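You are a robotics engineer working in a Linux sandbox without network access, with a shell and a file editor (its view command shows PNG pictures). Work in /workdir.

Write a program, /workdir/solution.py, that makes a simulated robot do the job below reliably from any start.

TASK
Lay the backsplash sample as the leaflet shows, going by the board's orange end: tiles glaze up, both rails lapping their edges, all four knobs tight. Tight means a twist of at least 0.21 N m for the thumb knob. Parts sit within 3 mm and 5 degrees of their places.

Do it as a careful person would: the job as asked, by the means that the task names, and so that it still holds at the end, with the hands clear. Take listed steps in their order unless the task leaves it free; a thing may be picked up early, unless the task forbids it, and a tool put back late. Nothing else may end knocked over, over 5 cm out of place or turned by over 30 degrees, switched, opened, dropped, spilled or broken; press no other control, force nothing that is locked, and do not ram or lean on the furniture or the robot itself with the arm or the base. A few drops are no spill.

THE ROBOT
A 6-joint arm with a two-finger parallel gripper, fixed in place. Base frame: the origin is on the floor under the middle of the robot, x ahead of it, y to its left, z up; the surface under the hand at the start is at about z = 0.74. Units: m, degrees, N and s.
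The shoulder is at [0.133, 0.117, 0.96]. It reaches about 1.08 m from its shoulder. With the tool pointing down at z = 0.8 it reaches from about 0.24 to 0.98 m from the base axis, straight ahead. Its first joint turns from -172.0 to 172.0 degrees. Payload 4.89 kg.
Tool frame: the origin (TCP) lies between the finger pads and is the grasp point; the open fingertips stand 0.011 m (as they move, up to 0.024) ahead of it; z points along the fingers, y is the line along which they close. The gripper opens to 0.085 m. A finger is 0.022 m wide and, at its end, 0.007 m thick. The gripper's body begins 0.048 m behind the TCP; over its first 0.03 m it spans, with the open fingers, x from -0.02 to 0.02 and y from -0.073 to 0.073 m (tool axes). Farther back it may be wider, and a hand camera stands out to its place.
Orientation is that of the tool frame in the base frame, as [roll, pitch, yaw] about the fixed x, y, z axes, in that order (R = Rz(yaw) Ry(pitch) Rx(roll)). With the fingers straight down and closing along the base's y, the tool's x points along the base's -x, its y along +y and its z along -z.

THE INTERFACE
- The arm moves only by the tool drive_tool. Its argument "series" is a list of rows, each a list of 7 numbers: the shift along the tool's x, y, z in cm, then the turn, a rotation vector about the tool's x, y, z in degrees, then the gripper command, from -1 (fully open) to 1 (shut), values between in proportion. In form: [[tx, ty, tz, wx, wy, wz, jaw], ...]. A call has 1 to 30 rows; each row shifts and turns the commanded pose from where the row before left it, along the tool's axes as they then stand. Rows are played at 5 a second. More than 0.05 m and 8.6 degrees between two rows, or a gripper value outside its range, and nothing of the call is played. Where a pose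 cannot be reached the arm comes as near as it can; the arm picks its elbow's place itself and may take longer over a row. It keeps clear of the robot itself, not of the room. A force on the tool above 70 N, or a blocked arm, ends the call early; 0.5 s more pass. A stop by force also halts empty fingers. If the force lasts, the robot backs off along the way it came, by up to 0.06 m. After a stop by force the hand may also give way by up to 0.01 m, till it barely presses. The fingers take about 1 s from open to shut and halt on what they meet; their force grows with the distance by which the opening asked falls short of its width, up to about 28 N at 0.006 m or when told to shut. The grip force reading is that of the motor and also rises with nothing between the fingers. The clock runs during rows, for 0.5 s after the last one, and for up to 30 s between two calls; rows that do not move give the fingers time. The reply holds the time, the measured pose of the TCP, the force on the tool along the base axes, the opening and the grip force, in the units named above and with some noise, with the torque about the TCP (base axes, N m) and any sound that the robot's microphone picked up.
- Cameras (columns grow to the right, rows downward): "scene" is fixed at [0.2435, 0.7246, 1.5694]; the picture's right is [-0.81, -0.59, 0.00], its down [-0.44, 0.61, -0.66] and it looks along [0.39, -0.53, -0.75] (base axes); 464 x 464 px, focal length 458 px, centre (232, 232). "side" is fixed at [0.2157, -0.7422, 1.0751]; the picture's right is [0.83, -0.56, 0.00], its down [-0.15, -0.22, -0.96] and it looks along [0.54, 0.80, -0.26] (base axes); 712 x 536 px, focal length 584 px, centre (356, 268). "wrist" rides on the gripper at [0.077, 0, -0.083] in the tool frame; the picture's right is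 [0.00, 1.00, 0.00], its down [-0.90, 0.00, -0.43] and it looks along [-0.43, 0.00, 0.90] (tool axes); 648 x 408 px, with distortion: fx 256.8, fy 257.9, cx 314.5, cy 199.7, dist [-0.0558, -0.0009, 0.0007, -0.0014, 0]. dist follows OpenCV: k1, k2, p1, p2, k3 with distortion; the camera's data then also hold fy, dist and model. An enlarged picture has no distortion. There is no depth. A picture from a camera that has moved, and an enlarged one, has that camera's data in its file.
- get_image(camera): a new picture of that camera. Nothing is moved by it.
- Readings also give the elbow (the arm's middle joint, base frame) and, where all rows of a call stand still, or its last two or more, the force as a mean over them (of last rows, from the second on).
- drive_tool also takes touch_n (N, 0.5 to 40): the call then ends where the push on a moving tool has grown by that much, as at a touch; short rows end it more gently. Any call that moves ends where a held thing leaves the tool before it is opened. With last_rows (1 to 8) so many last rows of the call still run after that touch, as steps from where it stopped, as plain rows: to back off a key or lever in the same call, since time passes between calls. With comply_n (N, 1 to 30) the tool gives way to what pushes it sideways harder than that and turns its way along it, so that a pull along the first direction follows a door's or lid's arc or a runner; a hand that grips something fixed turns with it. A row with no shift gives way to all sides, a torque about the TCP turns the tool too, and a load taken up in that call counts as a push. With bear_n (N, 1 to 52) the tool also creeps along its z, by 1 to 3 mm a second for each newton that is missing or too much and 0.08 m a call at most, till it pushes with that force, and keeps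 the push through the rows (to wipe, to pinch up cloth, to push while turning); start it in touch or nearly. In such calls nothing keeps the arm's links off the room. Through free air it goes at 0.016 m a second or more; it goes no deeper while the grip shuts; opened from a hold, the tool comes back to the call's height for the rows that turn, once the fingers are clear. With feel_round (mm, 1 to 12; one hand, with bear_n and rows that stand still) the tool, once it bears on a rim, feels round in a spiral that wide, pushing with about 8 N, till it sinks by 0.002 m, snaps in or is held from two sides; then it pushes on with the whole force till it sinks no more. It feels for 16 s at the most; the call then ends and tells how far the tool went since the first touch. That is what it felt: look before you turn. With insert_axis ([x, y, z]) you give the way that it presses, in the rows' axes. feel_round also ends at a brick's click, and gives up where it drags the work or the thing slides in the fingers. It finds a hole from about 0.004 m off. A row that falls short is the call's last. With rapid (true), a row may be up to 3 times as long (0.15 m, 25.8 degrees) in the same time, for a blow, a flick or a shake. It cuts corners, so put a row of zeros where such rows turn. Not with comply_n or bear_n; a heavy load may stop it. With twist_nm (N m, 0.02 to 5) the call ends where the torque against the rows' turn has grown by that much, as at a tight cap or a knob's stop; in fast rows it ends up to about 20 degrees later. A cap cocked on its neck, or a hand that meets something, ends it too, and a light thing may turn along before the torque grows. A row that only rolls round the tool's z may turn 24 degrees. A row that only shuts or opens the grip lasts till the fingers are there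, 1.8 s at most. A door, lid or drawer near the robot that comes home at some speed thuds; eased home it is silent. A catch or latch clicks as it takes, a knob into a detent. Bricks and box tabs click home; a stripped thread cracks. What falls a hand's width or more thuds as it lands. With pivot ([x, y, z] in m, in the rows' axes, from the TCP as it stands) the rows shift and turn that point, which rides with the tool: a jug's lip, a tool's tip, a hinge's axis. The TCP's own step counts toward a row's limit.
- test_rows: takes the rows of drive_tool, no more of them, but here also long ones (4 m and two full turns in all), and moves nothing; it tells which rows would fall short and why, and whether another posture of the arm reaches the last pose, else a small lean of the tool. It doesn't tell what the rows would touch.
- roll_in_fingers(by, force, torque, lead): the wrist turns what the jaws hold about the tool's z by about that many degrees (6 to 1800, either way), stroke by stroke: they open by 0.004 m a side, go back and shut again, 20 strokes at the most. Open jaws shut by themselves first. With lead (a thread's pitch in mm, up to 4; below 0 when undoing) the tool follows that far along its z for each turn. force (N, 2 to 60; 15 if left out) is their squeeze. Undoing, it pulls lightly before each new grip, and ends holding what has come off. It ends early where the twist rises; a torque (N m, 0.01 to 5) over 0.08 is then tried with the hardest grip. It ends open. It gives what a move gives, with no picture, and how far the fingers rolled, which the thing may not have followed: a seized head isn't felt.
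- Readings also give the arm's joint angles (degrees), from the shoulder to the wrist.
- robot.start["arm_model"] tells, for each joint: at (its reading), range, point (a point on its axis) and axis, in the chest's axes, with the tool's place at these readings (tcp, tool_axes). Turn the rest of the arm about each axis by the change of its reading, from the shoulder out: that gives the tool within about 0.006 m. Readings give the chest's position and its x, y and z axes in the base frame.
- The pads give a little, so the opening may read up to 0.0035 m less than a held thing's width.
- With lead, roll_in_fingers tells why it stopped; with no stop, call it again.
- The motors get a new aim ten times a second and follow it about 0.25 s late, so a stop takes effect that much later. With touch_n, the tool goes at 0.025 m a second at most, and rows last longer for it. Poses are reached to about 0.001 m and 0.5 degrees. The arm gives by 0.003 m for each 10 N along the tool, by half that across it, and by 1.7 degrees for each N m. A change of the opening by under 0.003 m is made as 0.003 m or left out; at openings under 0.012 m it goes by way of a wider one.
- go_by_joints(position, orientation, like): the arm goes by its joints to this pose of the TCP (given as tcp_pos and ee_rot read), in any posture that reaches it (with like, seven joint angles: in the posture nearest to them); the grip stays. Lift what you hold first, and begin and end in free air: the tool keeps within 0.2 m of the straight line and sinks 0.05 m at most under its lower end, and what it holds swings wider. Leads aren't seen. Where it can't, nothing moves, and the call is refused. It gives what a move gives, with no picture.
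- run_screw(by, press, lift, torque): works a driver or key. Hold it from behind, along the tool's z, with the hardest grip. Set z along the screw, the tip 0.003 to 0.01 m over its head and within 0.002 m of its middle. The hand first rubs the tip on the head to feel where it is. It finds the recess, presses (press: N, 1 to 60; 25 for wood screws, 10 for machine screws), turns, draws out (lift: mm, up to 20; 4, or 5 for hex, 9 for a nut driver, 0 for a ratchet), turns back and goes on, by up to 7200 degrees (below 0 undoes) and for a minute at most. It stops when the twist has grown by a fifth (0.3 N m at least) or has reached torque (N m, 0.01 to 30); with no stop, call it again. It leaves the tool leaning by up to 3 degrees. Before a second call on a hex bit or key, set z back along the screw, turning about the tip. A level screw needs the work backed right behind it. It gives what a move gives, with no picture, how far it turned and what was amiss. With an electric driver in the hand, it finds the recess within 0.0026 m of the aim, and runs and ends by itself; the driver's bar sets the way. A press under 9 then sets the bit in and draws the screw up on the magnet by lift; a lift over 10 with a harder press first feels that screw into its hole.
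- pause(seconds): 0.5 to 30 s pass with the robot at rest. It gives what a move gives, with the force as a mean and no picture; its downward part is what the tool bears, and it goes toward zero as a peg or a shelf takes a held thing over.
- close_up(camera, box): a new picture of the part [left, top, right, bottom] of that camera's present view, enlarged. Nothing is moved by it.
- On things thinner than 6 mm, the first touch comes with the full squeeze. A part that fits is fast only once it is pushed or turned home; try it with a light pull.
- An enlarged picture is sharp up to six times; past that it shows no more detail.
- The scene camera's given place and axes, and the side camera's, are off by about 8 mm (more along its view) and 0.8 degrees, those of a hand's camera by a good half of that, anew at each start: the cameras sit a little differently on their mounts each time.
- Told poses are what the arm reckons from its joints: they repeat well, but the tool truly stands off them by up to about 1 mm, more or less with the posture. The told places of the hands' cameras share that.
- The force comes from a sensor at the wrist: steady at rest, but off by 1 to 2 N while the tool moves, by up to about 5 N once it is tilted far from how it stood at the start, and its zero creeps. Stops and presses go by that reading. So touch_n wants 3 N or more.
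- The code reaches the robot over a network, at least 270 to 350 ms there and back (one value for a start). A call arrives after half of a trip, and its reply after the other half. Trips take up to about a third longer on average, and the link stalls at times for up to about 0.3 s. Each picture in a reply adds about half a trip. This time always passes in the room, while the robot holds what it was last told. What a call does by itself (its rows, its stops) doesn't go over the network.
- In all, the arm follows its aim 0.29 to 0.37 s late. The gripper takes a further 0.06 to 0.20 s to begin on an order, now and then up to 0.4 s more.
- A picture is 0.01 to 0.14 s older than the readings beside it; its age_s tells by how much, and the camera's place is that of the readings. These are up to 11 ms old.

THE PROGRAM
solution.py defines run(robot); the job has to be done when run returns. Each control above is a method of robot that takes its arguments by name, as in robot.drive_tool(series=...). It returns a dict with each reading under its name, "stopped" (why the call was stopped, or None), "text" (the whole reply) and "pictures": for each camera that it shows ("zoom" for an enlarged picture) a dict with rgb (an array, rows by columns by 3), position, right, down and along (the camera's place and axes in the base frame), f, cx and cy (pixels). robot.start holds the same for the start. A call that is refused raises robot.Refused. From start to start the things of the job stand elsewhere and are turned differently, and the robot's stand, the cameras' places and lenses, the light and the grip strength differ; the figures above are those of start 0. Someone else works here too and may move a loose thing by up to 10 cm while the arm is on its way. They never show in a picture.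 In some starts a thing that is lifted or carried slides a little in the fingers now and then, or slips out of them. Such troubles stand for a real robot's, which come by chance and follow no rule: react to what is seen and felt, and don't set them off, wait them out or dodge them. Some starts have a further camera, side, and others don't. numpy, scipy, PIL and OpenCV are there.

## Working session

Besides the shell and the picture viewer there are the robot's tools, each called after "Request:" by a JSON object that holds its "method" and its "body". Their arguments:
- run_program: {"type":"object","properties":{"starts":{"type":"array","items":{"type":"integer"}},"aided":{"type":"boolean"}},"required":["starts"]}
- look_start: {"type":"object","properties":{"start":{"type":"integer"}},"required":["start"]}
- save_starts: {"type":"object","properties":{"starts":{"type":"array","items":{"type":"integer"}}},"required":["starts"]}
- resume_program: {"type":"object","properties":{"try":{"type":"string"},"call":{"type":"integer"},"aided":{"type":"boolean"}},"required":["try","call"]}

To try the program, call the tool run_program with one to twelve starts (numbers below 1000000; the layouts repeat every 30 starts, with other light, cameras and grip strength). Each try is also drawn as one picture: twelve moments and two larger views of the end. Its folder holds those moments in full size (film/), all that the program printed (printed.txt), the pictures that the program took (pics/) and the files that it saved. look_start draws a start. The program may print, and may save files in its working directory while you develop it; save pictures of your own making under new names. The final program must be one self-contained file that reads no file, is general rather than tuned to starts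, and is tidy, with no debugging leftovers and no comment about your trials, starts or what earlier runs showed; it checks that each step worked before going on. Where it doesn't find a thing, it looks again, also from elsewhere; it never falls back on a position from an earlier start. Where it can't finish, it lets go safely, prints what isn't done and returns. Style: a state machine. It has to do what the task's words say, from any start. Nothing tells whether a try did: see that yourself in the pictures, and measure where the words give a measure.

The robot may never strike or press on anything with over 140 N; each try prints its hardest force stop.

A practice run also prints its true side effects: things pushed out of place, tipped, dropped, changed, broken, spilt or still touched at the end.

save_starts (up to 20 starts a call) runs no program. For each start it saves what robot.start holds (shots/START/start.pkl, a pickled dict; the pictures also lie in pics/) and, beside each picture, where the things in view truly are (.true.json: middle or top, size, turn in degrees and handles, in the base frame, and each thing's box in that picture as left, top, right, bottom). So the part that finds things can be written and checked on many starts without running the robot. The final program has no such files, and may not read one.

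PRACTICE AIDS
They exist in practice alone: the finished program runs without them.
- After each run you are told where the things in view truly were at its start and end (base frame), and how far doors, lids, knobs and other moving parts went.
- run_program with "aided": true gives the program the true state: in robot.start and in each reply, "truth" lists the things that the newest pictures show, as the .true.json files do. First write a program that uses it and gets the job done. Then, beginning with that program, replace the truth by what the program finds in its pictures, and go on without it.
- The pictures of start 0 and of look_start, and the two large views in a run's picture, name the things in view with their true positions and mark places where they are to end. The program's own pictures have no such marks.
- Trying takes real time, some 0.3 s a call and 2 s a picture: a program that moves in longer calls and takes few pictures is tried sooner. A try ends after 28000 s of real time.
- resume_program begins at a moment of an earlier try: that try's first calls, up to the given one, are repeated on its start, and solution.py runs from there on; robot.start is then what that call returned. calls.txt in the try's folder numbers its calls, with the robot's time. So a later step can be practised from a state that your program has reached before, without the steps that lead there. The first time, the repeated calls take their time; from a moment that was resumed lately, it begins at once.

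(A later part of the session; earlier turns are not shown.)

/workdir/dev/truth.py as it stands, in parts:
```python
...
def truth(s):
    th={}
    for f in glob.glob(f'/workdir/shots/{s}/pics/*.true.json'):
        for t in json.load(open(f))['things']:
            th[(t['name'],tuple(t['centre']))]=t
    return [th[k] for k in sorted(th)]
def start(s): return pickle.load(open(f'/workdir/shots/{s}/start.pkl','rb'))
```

Request:
{"method": "run_program", "body": {"starts": [0,7]}}

```text
start 0: the program ran to its end; ended at 152 s after 74 calls; force stops 0; side effects: none; picture: runs/009_start0/film.png
truly, at the start (base frame, m): tile sample board middle [0.78, 0.091, 0.764], turned -84.0 degrees; black liner tile middle [0.619, 0.07, 0.746], turned 2.0 degrees; blue square tile middle [1.034, 0.387, 0.746], turned 115.0 degrees; green long tile middle [0.645, 0.433, 0.746], turned 1.0 degrees; green long tile middle [0.664, 0.563, 0.746], turned -102.0 degrees; white long tile middle [0.814, 0.455, 0.746], turned 17.0 degrees; white long tile middle [0.776, 0.569, 0.746], turned 97.0 degrees; blue square tile middle [0.887, -0.248, 0.746], turned -115.0 degrees; white long tile middle [0.647, -0.184, 0.746], turned 12.0 degrees; white long tile middle [0.634, -0.29, 0.746], turned 170.0 degrees; green long tile middle [0.785, -0.225, 0.746], turned 0.0 degrees; green long tile middle [0.829, -0.35, 0.746], turned -158.0 degrees; edge rail middle [0.755, 0.354, 0.748], turned -177.0 degrees; edge rail middle [0.894, -0.165, 0.748], turned 1.0 degrees; thumb knob middle [0.614, 0.292, 0.748], turned -99.0 degrees; thumb knob middle [0.611, 0.209, 0.748], turned -170.0 degrees
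truly, at the end (base frame, m): tile sample board middle [0.78, 0.091, 0.764], turned -84.0 degrees; black liner tile middle [0.619, 0.07, 0.746], turned 2.0 degrees; blue square tile middle [1.034, 0.387, 0.746], turned 115.0 degrees; green long tile middle [0.645, 0.433, 0.746], turned 1.0 degrees; green long tile middle [0.664, 0.563, 0.746], turned -102.0 degrees; white long tile middle [0.814, 0.455, 0.746], turned 17.0 degrees; white long tile middle [0.776, 0.569, 0.746], turned 97.0 degrees; blue square tile middle [0.887, -0.248, 0.746], turned -115.0 degrees; white long tile middle [0.647, -0.184, 0.746], turned 12.0 degrees; white long tile middle [0.634, -0.29, 0.746], turned 170.0 degrees; green long tile middle [0.785, -0.225, 0.746], turned 0.0 degrees; green long tile middle [0.829, -0.35, 0.746], turned -158.0 degrees; edge rail middle [0.755, 0.354, 0.748], turned -177.0 degrees; edge rail middle [0.894, -0.165, 0.748], turned 1.0 degrees; thumb knob middle [0.614, 0.292, 0.748], turned -99.0 degrees; thumb knob middle [0.611, 0.209, 0.748], turned -170.0 degrees
first 3.3 [0.  0.  0.2] [-0.   0.1  0.1] [0.79, 0.8, -0.35] 0.0853 0.0 z 0.8302 
   drift [0.  0.1 0. ]
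diag2 [-0.05 -0.28  0.09 -0.03 -0.    0.03] [0.4  0.28 0.11 0.04 0.   0.04]
   drift [-0.1  0.2  0. ]
diag2slow [-0.5  -0.1  -0.01 -0.1   0.03 -0.14] [0.16 0.13 0.28 0.   0.04 0.07]
   drift [0. 0. 0.]
up3 [-0.11 -0.08  0.   -0.1   0.1   0.  ] [0.26 0.24 0.34 0.   0.   0.  ]
   drift [ 0.  -0.1  0.1]
diag2still3 [-0.47  0.42 -0.04 -0.19  0.   -0.12] [0.42 0.3  0.17 0.03 0.   0.12]
first 78.6 [-0.8 -0.1 -0.5] [-0.1  0.  -0.1] [0.66, 0.49, 0.16] 0.0853 0.0 z 0.8295 
   drift [ 0.   0.  -0.1]
diag2 [-0.9   0.31  0.   -0.1  -0.04 -0.01] [0.18 0.3  0.22 0.   0.05 0.03]
   drift [ 0.   0.  -0.1]
diag2slow [-0.99  0.51 -0.02 -0.14 -0.05 -0.26] [0.18 0.2  0.28 0.05 0.05 0.1 ]
   drift [-0.1  0.   0. ]
up3 [-1.04  0.06 -0.04 -0.2   0.06 -0.3 ] [0.23 0.12 0.27 0.   0.05 0.  ]
   drift [0. 0. 0.]
diag2still3 [-1.49  0.43 -0.01 -0.16  0.01 -0.25] [0.27 0.23 0.22 0.1  0.03 0.13]

start 7: the program ran to its end; ended at 159 s after 74 calls; force stops 0; side effects: none; picture: runs/009_start7/film.png
truly, at the start (base frame, m): tile sample board middle [0.797, 0.057, 0.764], turned -90.0 degrees; black liner tile middle [0.639, 0.03, 0.746], turned 8.0 degrees; blue square tile middle [0.992, 0.383, 0.746], turned -101.0 degrees; green long tile middle [0.614, 0.373, 0.746], turned -2.0 degrees; green long tile middle [0.624, 0.471, 0.746], turned 6.0 degrees; white long tile middle [0.789, 0.369, 0.746], turned 15.0 degrees; white long tile middle [0.85, 0.482, 0.746], turned -33.0 degrees; blue square tile middle [1.013, -0.303, 0.746], turned -57.0 degrees; white long tile middle [0.721, -0.283, 0.746], turned -95.0 degrees; white long tile middle [0.645, -0.435, 0.746], turned -169.0 degrees; green long tile middle [0.838, -0.314, 0.746], turned -154.0 degrees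; green long tile middle [0.877, -0.444, 0.746], turned -69.0 degrees; edge rail middle [0.776, 0.291, 0.748], turned -178.0 degrees; edge rail middle [0.755, -0.194, 0.748], turned 0.0 degrees; thumb knob middle [0.608, 0.187, 0.748], turned -137.0 degrees; thumb knob middle [0.565, 0.01, 0.748], turned 152.0 degrees
truly, at the end (base frame, m): tile sample board middle [0.797, 0.057, 0.764], turned -90.0 degrees; black liner tile middle [0.639, 0.03, 0.746], turned 8.0 degrees; blue square tile middle [0.992, 0.383, 0.746], turned -101.0 degrees; green long tile middle [0.614, 0.373, 0.746], turned -2.0 degrees; green long tile middle [0.624, 0.471, 0.746], turned 6.0 degrees; white long tile middle [0.789, 0.369, 0.746], turned 15.0 degrees; white long tile middle [0.85, 0.482, 0.746], turned -33.0 degrees; blue square tile middle [1.013, -0.303, 0.746], turned -57.0 degrees; white long tile middle [0.721, -0.283, 0.746], turned -95.0 degrees; white long tile middle [0.645, -0.435, 0.746], turned -169.0 degrees; green long tile middle [0.838, -0.314, 0.746], turned -154.0 degrees; green long tile middle [0.877, -0.444, 0.746], turned -69.0 degrees; edge rail middle [0.776, 0.291, 0.748], turned -178.0 degrees; edge rail middle [0.755, -0.194, 0.748], turned 0.0 degrees; thumb knob middle [0.608, 0.187, 0.748], turned -137.0 degrees; thumb knob middle [0.565, 0.01, 0.748], turned 152.0 degrees
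first 3.1 [ 0.1 -0.7 -0.3] [0. 0. 0.] [0.34, 0.57, 0.26] 0.0851 0.1 z 0.8297 
   drift [0.  0.1 0. ]
diag2 [ 0.07 -0.4  -0.12 -0.05 -0.    0.07] [0.26 0.34 0.07 0.05 0.   0.04]
   drift [ 0.1  0.  -0.1]
diag2slow [-0.4  -0.04 -0.01 -0.1   0.   -0.1 ] [0.25 0.2  0.26 0.   0.   0.11]
   drift [0.1 0.  0. ]
up3 [-0.38 -0.12  0.   -0.1   0.   -0.2 ] [0.23 0.22 0.23 0.   0.   0.  ]
   drift [0. 0. 0.]
diag2still3 [-0.44  0.05 -0.05 -0.15 -0.05 -0.1 ] [0.24 0.19 0.17 0.1  0.05 0.1 ]
first 82.2 [-1.1 -0.4 -0.1] [ 0.1  0.1 -0.1] [-0.16, -0.12, 1.26] 0.0851 0.2 z 0.8299 
   drift [ 0.   0.2 -0.2]
diag2 [-1.06  0.1   0.04  0.1   0.    0.06] [0.11 0.25 0.21 0.   0.05 0.05]
   drift [0.  0.1 0. ]
diag2slow [-1.    0.26 -0.04  0.02 -0.04 -0.11] [0.23 0.19 0.19 0.04 0.05 0.11]
   drift [0. 0. 0.]
up3 [-1.22  0.5  -0.01 -0.    0.   -0.2 ] [0.21 0.21 0.17 0.   0.   0.  ]
   drift [0. 0. 0.]
diag2still3 [-1.28  0.53  0.15 -0.   -0.1  -0.19] [0.24 0.24 0.24 0.   0.07 0.03]
```

```bash
cd /workdir && ls -la . dev runs && cat dev/geo.py dev/mini.py dev/truth.py dev/mont.py
```

```text
.:
total 32
drwxr-xr-x  7 agent agent 4096 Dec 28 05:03 .
drwxr-xr-x 22 root  root  4096 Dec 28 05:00 ..
drwxr-xr-x  2 agent agent 4096 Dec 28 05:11 dev
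drwxr-xr-x  2 agent agent 4096 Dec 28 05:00 pics
drwxr-xr-x 10 agent agent 4096 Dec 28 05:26 runs
drwxr-xr-x 32 agent agent 4096 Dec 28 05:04 shots
-rw-r--r--  1 agent agent 3247 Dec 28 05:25 solution.py
drwxr-xr-x  3 agent agent 4096 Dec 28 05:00 start0

dev:
total 24
drwxr-xr-x 2 agent agent 4096 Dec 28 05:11 .
drwxr-xr-x 7 agent agent 4096 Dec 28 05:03 ..
-rw-r--r-- 1 agent agent 1685 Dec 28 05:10 geo.py
-rw-r--r-- 1 agent agent 2338 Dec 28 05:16 mini.py
-rw-r--r-- 1 agent agent  498 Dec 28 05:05 mont.py
-rw-r--r-- 1 agent agent  336 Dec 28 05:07 truth.py

runs:
total 40
drwxr-xr-x 10 agent agent 4096 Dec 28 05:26 .
drwxr-xr-x  7 agent agent 4096 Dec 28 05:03 ..
drwxr-xr-x  4 agent agent 4096 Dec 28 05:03 002_start0
drwxr-xr-x  4 agent agent 4096 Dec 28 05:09 004_start0
drwxr-xr-x  4 agent agent 4096 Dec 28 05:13 005_start0
drwxr-xr-x  4 agent agent 4096 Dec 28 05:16 006_start0
drwxr-xr-x  4 agent agent 4096 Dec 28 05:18 007_start0
drwxr-xr-x  4 agent agent 4096 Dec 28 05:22 008_start0
drwxr-xr-x  4 agent agent 4096 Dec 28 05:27 009_start0
drwxr-xr-x  4 agent agent 4096 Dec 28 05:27 009_start7
import numpy as np, cv2, pickle
from scipy.spatial.transform import Rotation as Rot
from scipy.optimize import least_squares
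from scipy.ndimage import map_coordinates, gaussian_filter1d
np.set_printoptions(precision=4,suppress=True,linewidth=200)
def Rz(a): return Rot.from_euler('z',a,degrees=True).as_matrix()
def rv(v): return Rot.from_rotvec(v).as_matrix()
class Cam:
    def __init__(s,p,he=np.zeros(6)):
        s.pic=p; s.rgb=p['rgb']
        R=np.stack([p['right'],p['down'],p['along']],1); U,_,Vt=np.linalg.svd(R); s.R0=U@Vt; s.p0=np.array(p['position'],float)
        s.f=p['f']; s.fy=p.get('fy',p['f']); s.c=np.array([p['cx'],p['cy']])-0.5; s.dist=p.get('dist'); s.set(he)
    def set(s,he):
        s.p=s.p0+s.R0@he[:3]; s.R=s.R0@rv(he[3:]); return s
    def proj(s,X):
        q=(np.asarray(X)-s.p)@s.R; x=q[...,0]/q[...,2]; y=q[...,1]/q[...,2]
        if s.dist is not None:
            k1,k2,p1,p2,k3=s.dist; r=x*x+y*y; k=1+k1*r+k2*r*r
            x,y=x*k+2*p1*x*y+p2*(r+2*x*x),y*k+p1*(r+2*y*y)+2*p2*x*y
        return np.stack([x*s.f+s.c[0],y*s.fy+s.c[1]],-1)
    def ray(s,uv):
        uv=np.asarray(uv,float); d=np.stack([(uv[...,0]-s.c[0])/s.f,(uv[...,1]-s.c[1])/s.fy,np.ones(uv.shape[:-1])],-1)
        return d@s.R.T
    def onz(s,uv,z):
        d=s.ray(uv); return s.p+d*((z-s.p[2])/d[...,2])[...,None]
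    def sample(s,X,img=None):
        uv=s.proj(X).astype('f4'); img=s.rgb if img is None else img
        return cv2.remap(img,uv[...,0],uv[...,1],cv2.INTER_LINEAR)
def ortho(cam,c,yaw,z,w,h,res):
    a,b=np.meshgrid(np.arange(-w/2,w/2,res)+res/2,-(np.arange(-h/2,h/2,res)+res/2))
    X=np.stack([a,b,0*a],-1)@Rz(yaw).T+[c[0],c[1],z]
    return cam.sample(X)
import numpy as np, pickle
from scipy.spatial.transform import Rotation as Rot
np.set_printoptions(precision=2,suppress=True,linewidth=200)
def Rz(a): return Rot.from_euler('z',a,degrees=True).as_matrix()
def Ry(a): return Rot.from_euler('y',a,degrees=True).as_matrix()
DOWN=np.diag([-1.,1,-1])
def jaw_of(w): return float(np.clip(1-w/0.0425,-1,1))
def tip(w): return float(np.interp(w,[0,.0172,.0304,.0512,.0685,.0853],[.0239,.0242,.0233,.0206,.0166,.0107]))
class A:
    def __init__(s,robot):
        s.robot=robot; s.r=robot.start; s.jaw=-1.; s.p,s.R=s.pose(); s.shots=[]
    def pose(s): return np.array(s.r['tcp_pos']),Rot.from_euler('xyz',s.r['ee_rot'],degrees=True).as_matrix()
    def go(s,p,R=None,step=0.04,ang=8,still=0,**k):
        p=np.array(p,float); R=s.R if R is None else R
        rv=Rot.from_matrix(s.R.T@R).as_rotvec(degrees=True); d=p-s.p
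        n=int(max(1,np.ceil(np.linalg.norm(d)/step-1e-6),np.ceil(np.linalg.norm(rv)/ang)))
        out=[];Rc=s.R
        for i in range(n):
            out.append([*map(float,Rc.T@d/n*100),*map(float,rv/n),s.jaw]); Rc=Rc@Rot.from_rotvec(rv/n,degrees=True).as_matrix()
        out+=[[0,0,0,0,0,0,s.jaw]]*still
        for i in range(0,len(out),30):
            s.r=s.robot.drive_tool(series=out[i:i+30],**k)
            if s.r['stopped']: break
        if s.r['stopped']:
            u=d/np.linalg.norm(d); s.p=s.p+u*((s.pose()[0]-s.p)@u)
        else: s.p=p
        s.R=R
        return s.r
    def fine(s,p,R=None,n=6,tol=0.0003):
        p=np.array(p,float); R=s.R if R is None else R
        s.go(p,R)
        for i in range(n):
            q,Q=s.pose()
            if np.linalg.norm(q-p)<tol*1.5: break
            s.p=q; s.go(p)
    def grip(s,jaw,n=2):
        s.jaw=float(jaw); s.r=s.robot.drive_tool(series=[[0,0,0,0,0,0,s.jaw]]*n); return s.r
    def err(s,tag=''):
        p,R=s.pose(); print(tag,s.r['time_s'],(p-s.p)*1000,Rot.from_matrix(R@s.R.T).as_rotvec(degrees=True),s.r.get('mean force',s.r['contact_force']),s.r['width'],s.r['finger_force'],'z',p[2].round(4),(s.r['stopped'] or '')[:60])
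    def shot(s,box=None,cam='wrist'):
        r=s.robot.close_up(camera=cam,box=box) if box else s.robot.get_image(camera=cam)
        s.shots.append((dict(s.r,pictures=None),list(r['pictures'].values())[0]))
    def save(s): pickle.dump(s.shots,open('shots.pkl','wb'))
import json,glob,numpy as np,pickle
def truth(s):
    th={}
    for f in glob.glob(f'/workdir/shots/{s}/pics/*.true.json'):
        for t in json.load(open(f))['things']:
            th[(t['name'],tuple(t['centre']))]=t
    return [th[k] for k in sorted(th)]
def start(s): return pickle.load(open(f'/workdir/shots/{s}/start.pkl','rb'))
import sys
from PIL import Image
def mont(files,out,cols,sc=1.0):
    ims=[Image.open(f).convert('RGB') for f in files]
    ims=[i.resize((int(i.width*sc),int(i.height*sc)),Image.LANCZOS) for i in ims]
    w=max(i.width for i in ims);h=max(i.height for i in ims)
    M=Image.new('RGB',(w*cols,h*((len(ims)+cols-1)//cols)))
    for k,i in enumerate(ims): M.paste(i,(k%cols*w,k//cols*h))
    M.save(out)
if __name__=='__main__':
    mont(sys.argv[4:],sys.argv[1],int(sys.argv[2]),float(sys.argv[3]))
```

View /workdir/start0/pics/000_scene.png

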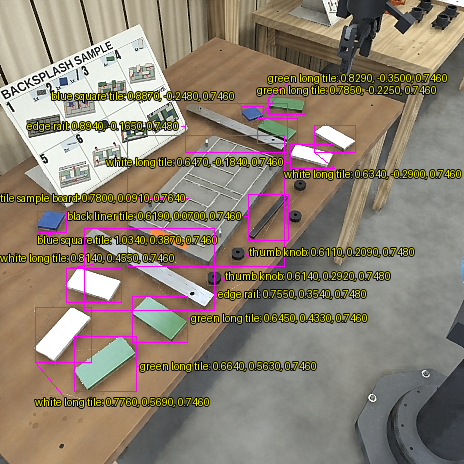

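View /workdir/start0/pics/000_wrist.png

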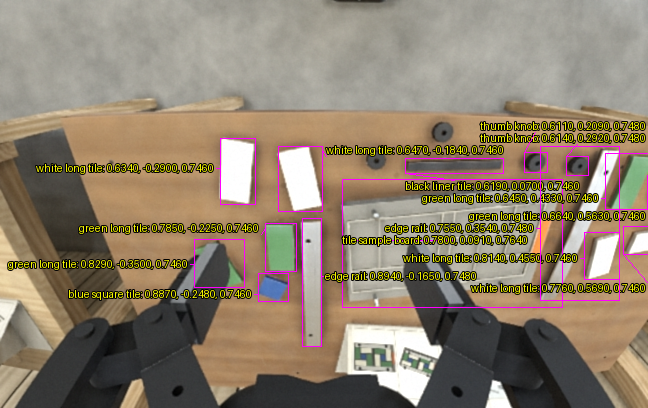

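```bash
cd /workdir && cat > dev/plot.py <<'E'
import sys; sys.path.insert(0,'/workdir/dev')
from truth import *
import cv2
def rect(c,yaw,L,W):
    a=np.radians(yaw); u=np.array([np.cos(a),np.sin(a)]); v=np.array([-u[1],u[0]])
    return np.array([c+sx*L/2*u+sy*W/2*v for sx,sy in((1,1),(-1,1),(-1,-1),(1,-1))])
S=330
def px(p): p=np.atleast_2d(p); return np.stack([(0.72-p[:,1])*S,(1.25-p[:,0])*S],1).astype(np.int32)
ims=[]
for s in range(30):
    im=np.full((int(.8*S),int(1.3*S),3),(82,120,165),np.uint8)
    cv2.circle(im,tuple(px([0.06,0])[0]),int(.915*S),(0,0,255),1)
    for t in truth(s):
        n=t['name']; col={'blue':(200,80,30),'gree':(60,160,60),'whit':(255,255,255),'blac':(0,0,0),'edge':(190,190,190),'thum':(30,30,30),'tile':(130,130,130)}.get(n[:4],(0,255,255))
        sz=t['size']; cv2.fillPoly(im,[px(rect(np.array(t['centre'][:2]),t['yaw'],sz[0],sz[1]))],col)
    cv2.putText(im,str(s),(5,20),0,.7,(0,255,255),2); im[:,0]=0; im[0]=0
    ims.append(im)
cv2.imwrite('/tmp/lay.png',np.vstack([np.hstack(ims[i*5:i*5+5]) for i in range(6)]))
print(truth(0)[0], truth(0)[-1])
for s in range(30):
    st=start(s); print(s,st['tcp_pos'],st['ee_rot'],st['joint angles'],list(st['pictures']))
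E
python dev/plot.py
```

```text
{'name': 'black liner tile', 'centre': [0.619, 0.07, 0.746], 'size': [0.016, 0.16, 0.013], 'yaw': 2.0, 'tilt': 0, 'foot_top_z': [0.74, 0.753], 'box': [248, 194, 288, 240]} {'name': 'white long tile', 'centre': [0.814, 0.455, 0.746], 'size': [0.105, 0.05, 0.013], 'yaw': 17.0, 'tilt': 0, 'foot_top_z': [0.74, 0.753], 'box': [66, 268, 121, 302]}
0 [0.5712, -0.1585, 1.062] [-180.0, 0.0, -179.9] [-31.7, 4.7, 0.0, 97.0, 101.7, 90.0, -31.8] ['scene', 'wrist', 'side']
1 [0.4853, 0.0112, 0.981] [-180.0, 0.0, -180.0] [-16.9, -7.4, 0.0, 121.2, 113.8, 90.0, -16.9] ['scene', 'wrist', 'side']
2 [0.4824, -0.1004, 1.024] [-180.0, 0.0, -179.9] [-31.4, -8.4, 0.0, 115.4, 107.0, 90.0, -31.4] ['scene', 'wrist', 'side']
3 [0.5178, 0.2151, 0.9915] [-180.0, 0.0, -180.0] [9.8, 3.5, 0.0, 109.1, 112.6, 90.0, 9.8] ['scene', 'wrist', 'side']
4 [0.5579, -0.0533, 1.06] [-180.0, 0.0, -180.0] [-21.7, -0.1, 0.0, 102.3, 102.2, 90.0, -21.7] ['scene', 'wrist', 'side']
5 [0.5001, 0.3545, 0.9949] [180.0, -0.1, -179.9] [25.1, 11.2, 0.0, 99.7, 110.9, 90.0, 25.1] ['scene', 'wrist', 'side']
6 [0.4693, -0.0505, 1.0085] [-179.9, -0.1, -179.9] [-26.0, -10.9, 0.0, 119.8, 108.8, 90.1, -26.0] ['scene', 'wrist', 'side']
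7 [0.5651, -0.1533, 1.0397] [180.0, 0.0, -180.0] [-31.6, 4.3, 0.0, 100.7, 105.1, 90.0, -31.6] ['scene', 'wrist', 'side']
8 [0.5079, -0.1373, 1.0218] [-180.0, 0.0, -179.9] [-33.7, -3.3, 0.0, 111.2, 107.9, 90.0, -33.7] ['scene', 'wrist', 'side']
9 [0.4015, 0.4982, 0.9949] [-180.0, -0.1, -179.9] [42.7, 16.4, 0.0, 93.1, 109.4, 90.0, 42.6] ['scene', 'wrist', 'side']
10 [0.4864, 0.3045, 1.0887] [180.0, 0.1, -180.0] [20.7, 2.4, 0.0, 95.4, 97.9, 90.0, 20.8] ['scene', 'wrist', 'side']
11 [0.3444, 0.4734, 1.043] [180.0, 0.0, -179.9] [45.0, 7.5, 0.0, 96.7, 104.2, 90.0, 44.9] ['scene', 'wrist', 'side']
12 [0.5307, 0.1808, 1.0777] [-180.0, 0.0, -180.0] [5.6, -0.1, 0.0, 99.6, 99.6, 90.0, 5.6] ['scene', 'wrist', 'side']
13 [0.37, 0.4436, 1.0057] [-180.0, -0.1, -179.9] [40.7, 7.5, 0.0, 102.4, 109.9, 90.0, 40.6] ['scene', 'wrist', 'side']
14 [0.3596, 0.2473, 1.0116] [-179.9, -0.1, 180.0] [19.4, -14.9, 0.0, 122.2, 107.2, 90.0, 19.4] ['scene', 'wrist', 'side']
15 [0.5881, 0.1222, 1.0136] [180.0, 0.0, 180.0] [-1.3, 7.3, 0.0, 101.4, 108.7, 90.0, -1.3] ['scene', 'wrist', 'side']
16 [0.3875, 0.2028, 1.0494] [-180.0, 0.0, 180.0] [11.4, -16.9, 0.0, 118.0, 101.0, 90.0, 11.4] ['scene', 'wrist', 'side']
17 [0.4277, 0.2471, 1.0747] [-180.0, 0.0, 180.0] [16.3, -8.7, 0.0, 108.0, 99.3, 90.0, 16.3] ['scene', 'wrist', 'side']
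18 [0.5581, -0.275, 0.9954] [180.0, 0.0, 180.0] [-42.5, 11.7, 0.0, 99.0, 110.8, 90.0, -42.5] ['scene', 'wrist', 'side']
19 [0.4778, 0.3218, 1.0335] [-180.0, -0.1, 180.0] [22.8, 4.5, 0.0, 101.5, 105.9, 90.0, 22.8] ['scene', 'wrist', 'side']
20 [0.5179, 0.1607, 1.0511] [180.0, -0.1, -180.0] [3.3, -2.0, 0.0, 105.5, 103.4, 90.0, 3.3] ['scene', 'wrist', 'side']
21 [0.529, -0.082, 1.0413] [-180.0, 0.0, -179.9] [-26.3, -2.9, 0.0, 107.9, 104.9, 90.0, -26.4] ['scene', 'wrist', 'side']
22 [0.3575, 0.4626, 1.0725] [-180.0, 0.0, -179.9] [43.1, 6.4, 0.0, 93.5, 99.9, 90.0, 43.1] ['scene', 'wrist', 'side']
23 [0.4391, -0.2269, 0.9899] [-180.0, 0.0, -179.9] [-48.6, -5.5, 0.0, 118.2, 112.7, 90.0, -48.7] ['scene', 'wrist', 'side']
24 [0.5563, 0.0643, 1.0875] [-179.9, 0.0, -180.0] [-8.1, -0.8, 0.0, 98.9, 98.1, 90.1, -8.1] ['scene', 'wrist', 'side']
25 [0.5493, 0.2029, 0.9861] [180.0, 0.0, -180.0] [7.9, 7.0, 0.0, 106.0, 113.0, 90.0, 7.9] ['scene', 'wrist', 'side']
26 [0.5863, -0.0008, 1.053] [179.9, 0.2, -180.0] [-14.9, 3.6, 0.0, 99.6, 103.3, 89.9, -14.9] ['scene', 'wrist', 'side']
27 [0.4593, -0.335, 0.993] [179.9, -0.1, -180.0] [-54.9, 5.6, 0.0, 106.6, 112.0, 90.0, -54.8] ['scene', 'wrist', 'side']
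28 [0.544, -0.2975, 1.0598] [-180.0, 0.0, 180.0] [-45.2, 9.2, 0.0, 92.2, 101.5, 90.0, -45.2] ['scene', 'wrist', 'side']
29 [0.3286, 0.4534, 1.0461] [-179.9, -0.1, 180.0] [44.6, 4.0, 0.0, 100.1, 104.0, 90.0, 44.7] ['scene', 'wrist', 'side']
```

View /tmp/lay.png

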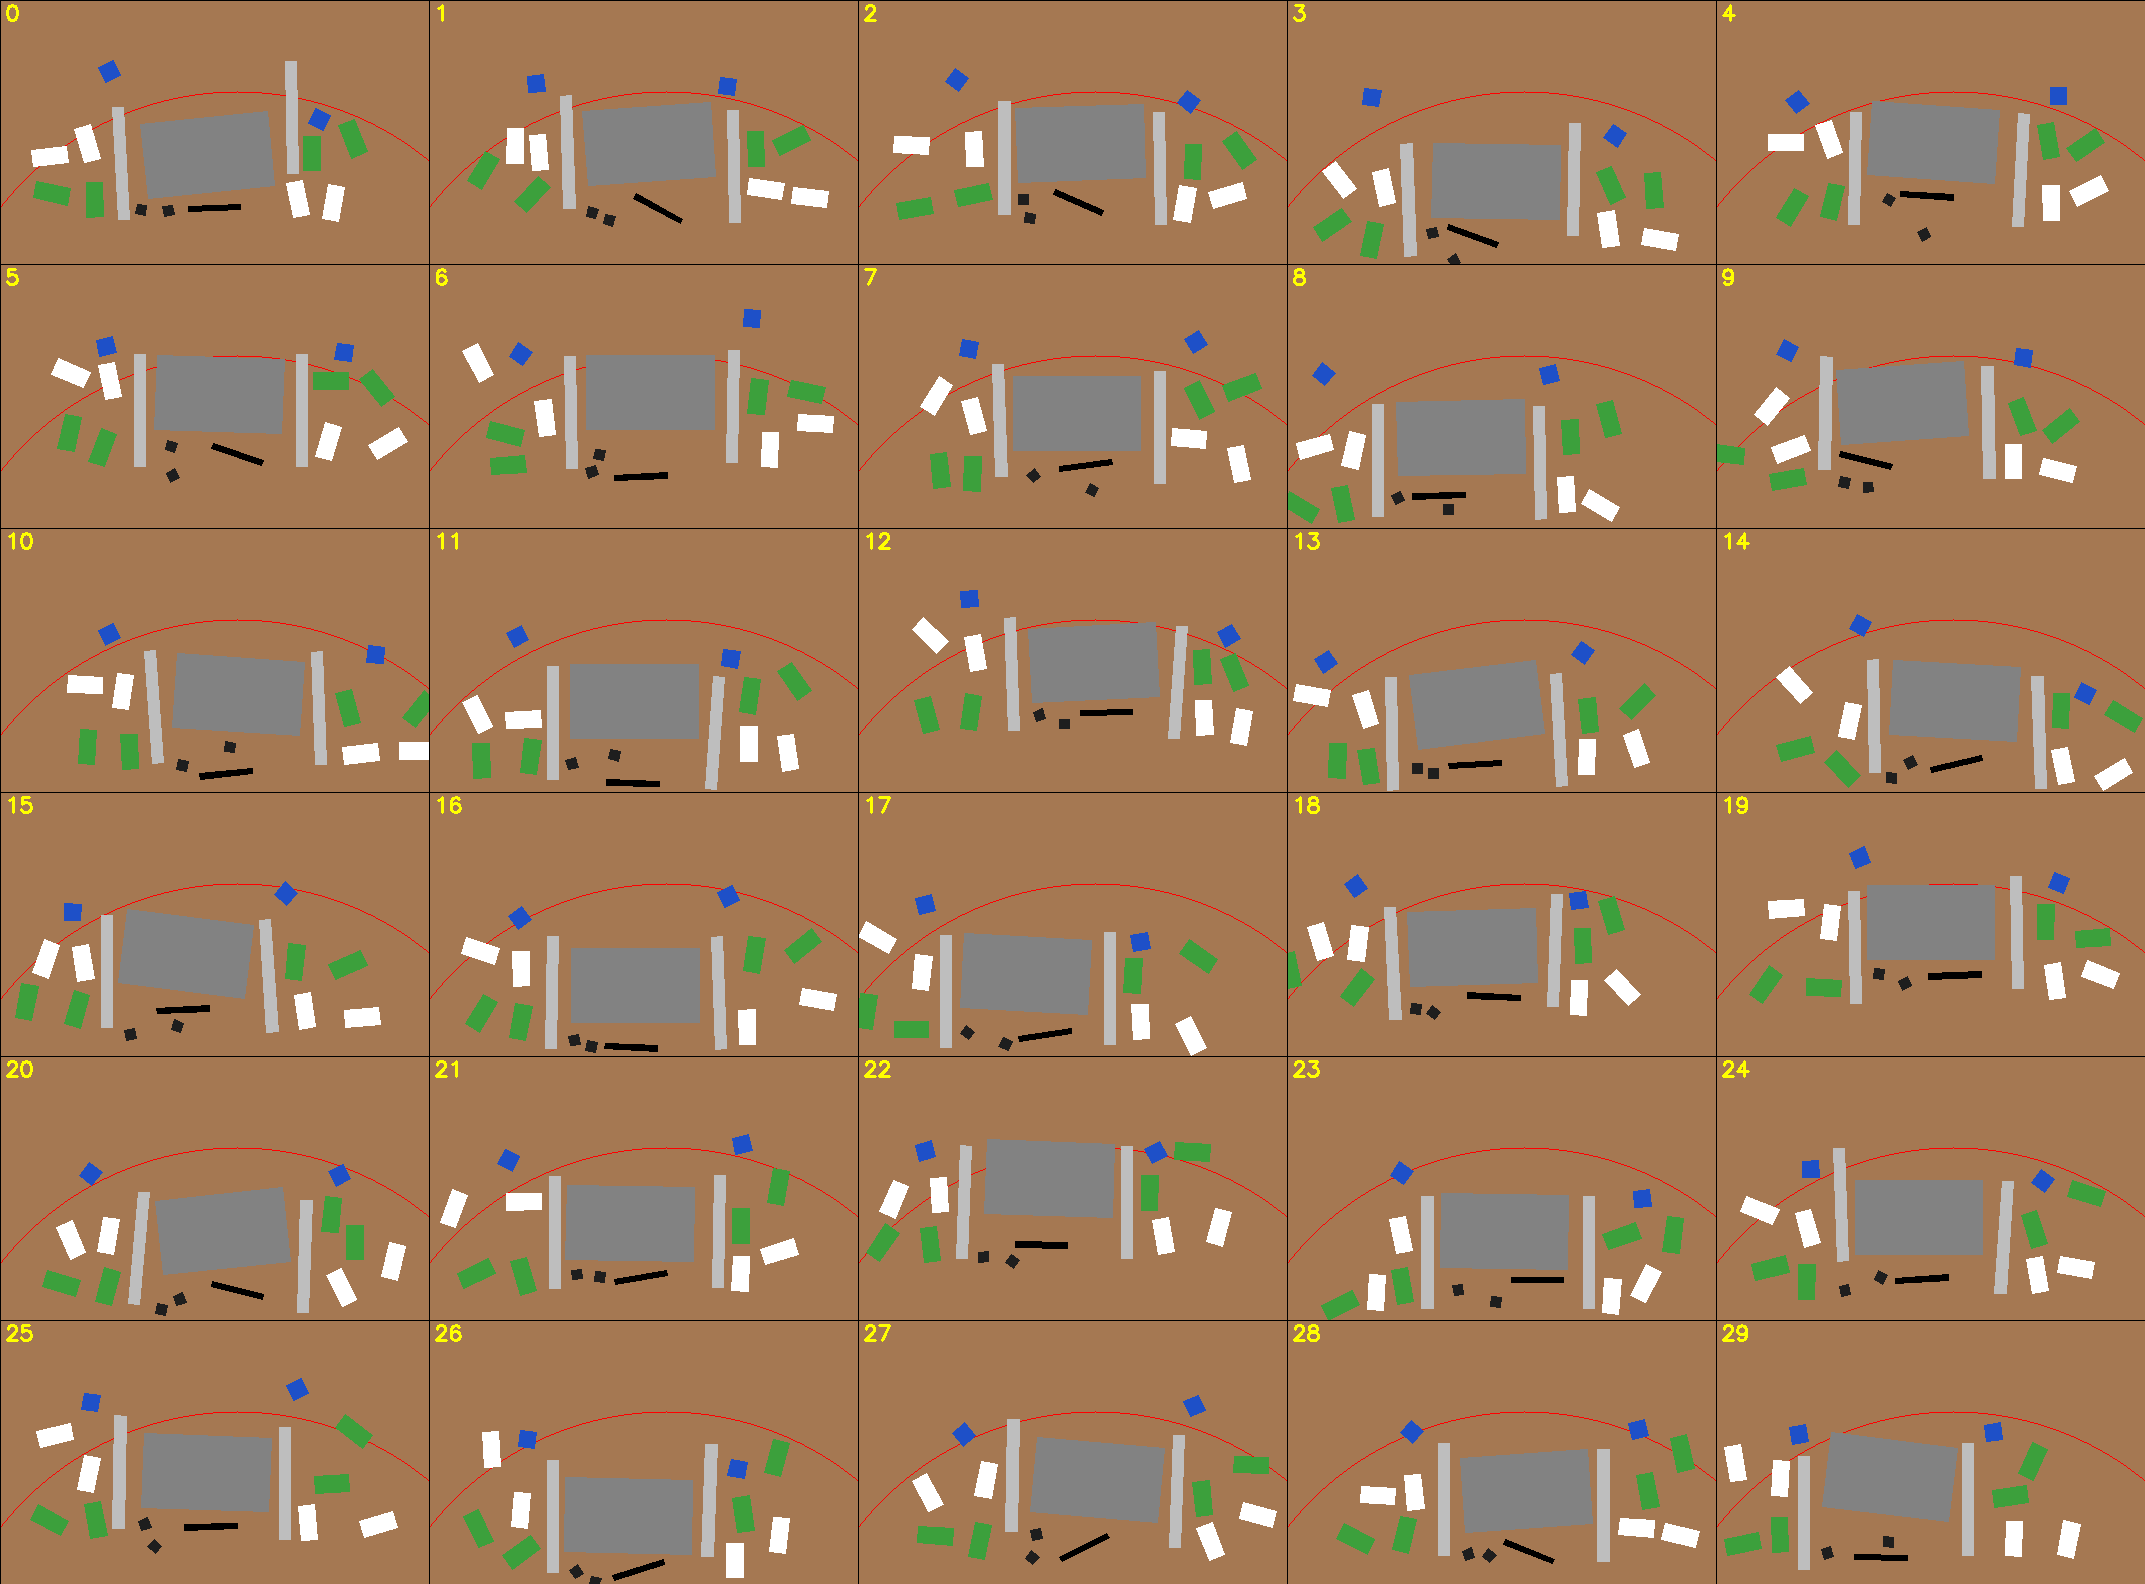

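```bash
cd /workdir && ls runs/007_start0/pics runs/008_start0/pics runs/005_start0/pics | tr '\n' ' ' | sed 's/[0-9_a-z]*.json//g'; python dev/mont.py /tmp/m.png 3 1 $(ls runs/007_start0/pics/*zoom.png | head -9)
```

```text
runs/005_start0/pics:  000_scene.png  000_side.png  000_wrist.png  111_zoom.png  112_zoom.png  115_zoom.png  116_zoom.png  120_zoom.png  121_zoom.png  124_zoom.png  125_zoom.png  129_zoom.png  130_zoom.png  134_zoom.png  135_zoom.png  138_zoom.png  139_zoom.png  143_zoom.png  144_zoom.png  runs/007_start0/pics:  000_scene.png  000_side.png  000_wrist.png  003_zoom.png  006_zoom.png  007_scene.png  010_scene.png  017_scene.png  018_zoom.png  019_zoom.png  021_scene.png  023_scene.png  025_scene.png  027_scene.png  029_scene.png  031_scene.png  038_scene.png  040_scene.png  041_wrist.png  042_zoom.png  043_zoom.png  048_scene.png  060_scene.png  062_zoom.png  065_zoom.png  067_zoom.png  068_zoom.png  runs/008_start0/pics:  000_scene.png  000_side.png  000_wrist.png  007_scene.png  022_scene.png  029_zoom.png  030_zoom.png  031_scene.png  033_scene.png  036_scene.png  037_zoom.png  038_scene.png  047_scene.png  059_zoom.png  060_zoom.png  063_scene.png  064_zoom.png  068_scene.png  069_zoom.png  072_scene.png  073_zoom.png  076_scene.png  077_zoom.png  080_scene.png  081_zoom.png 
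```

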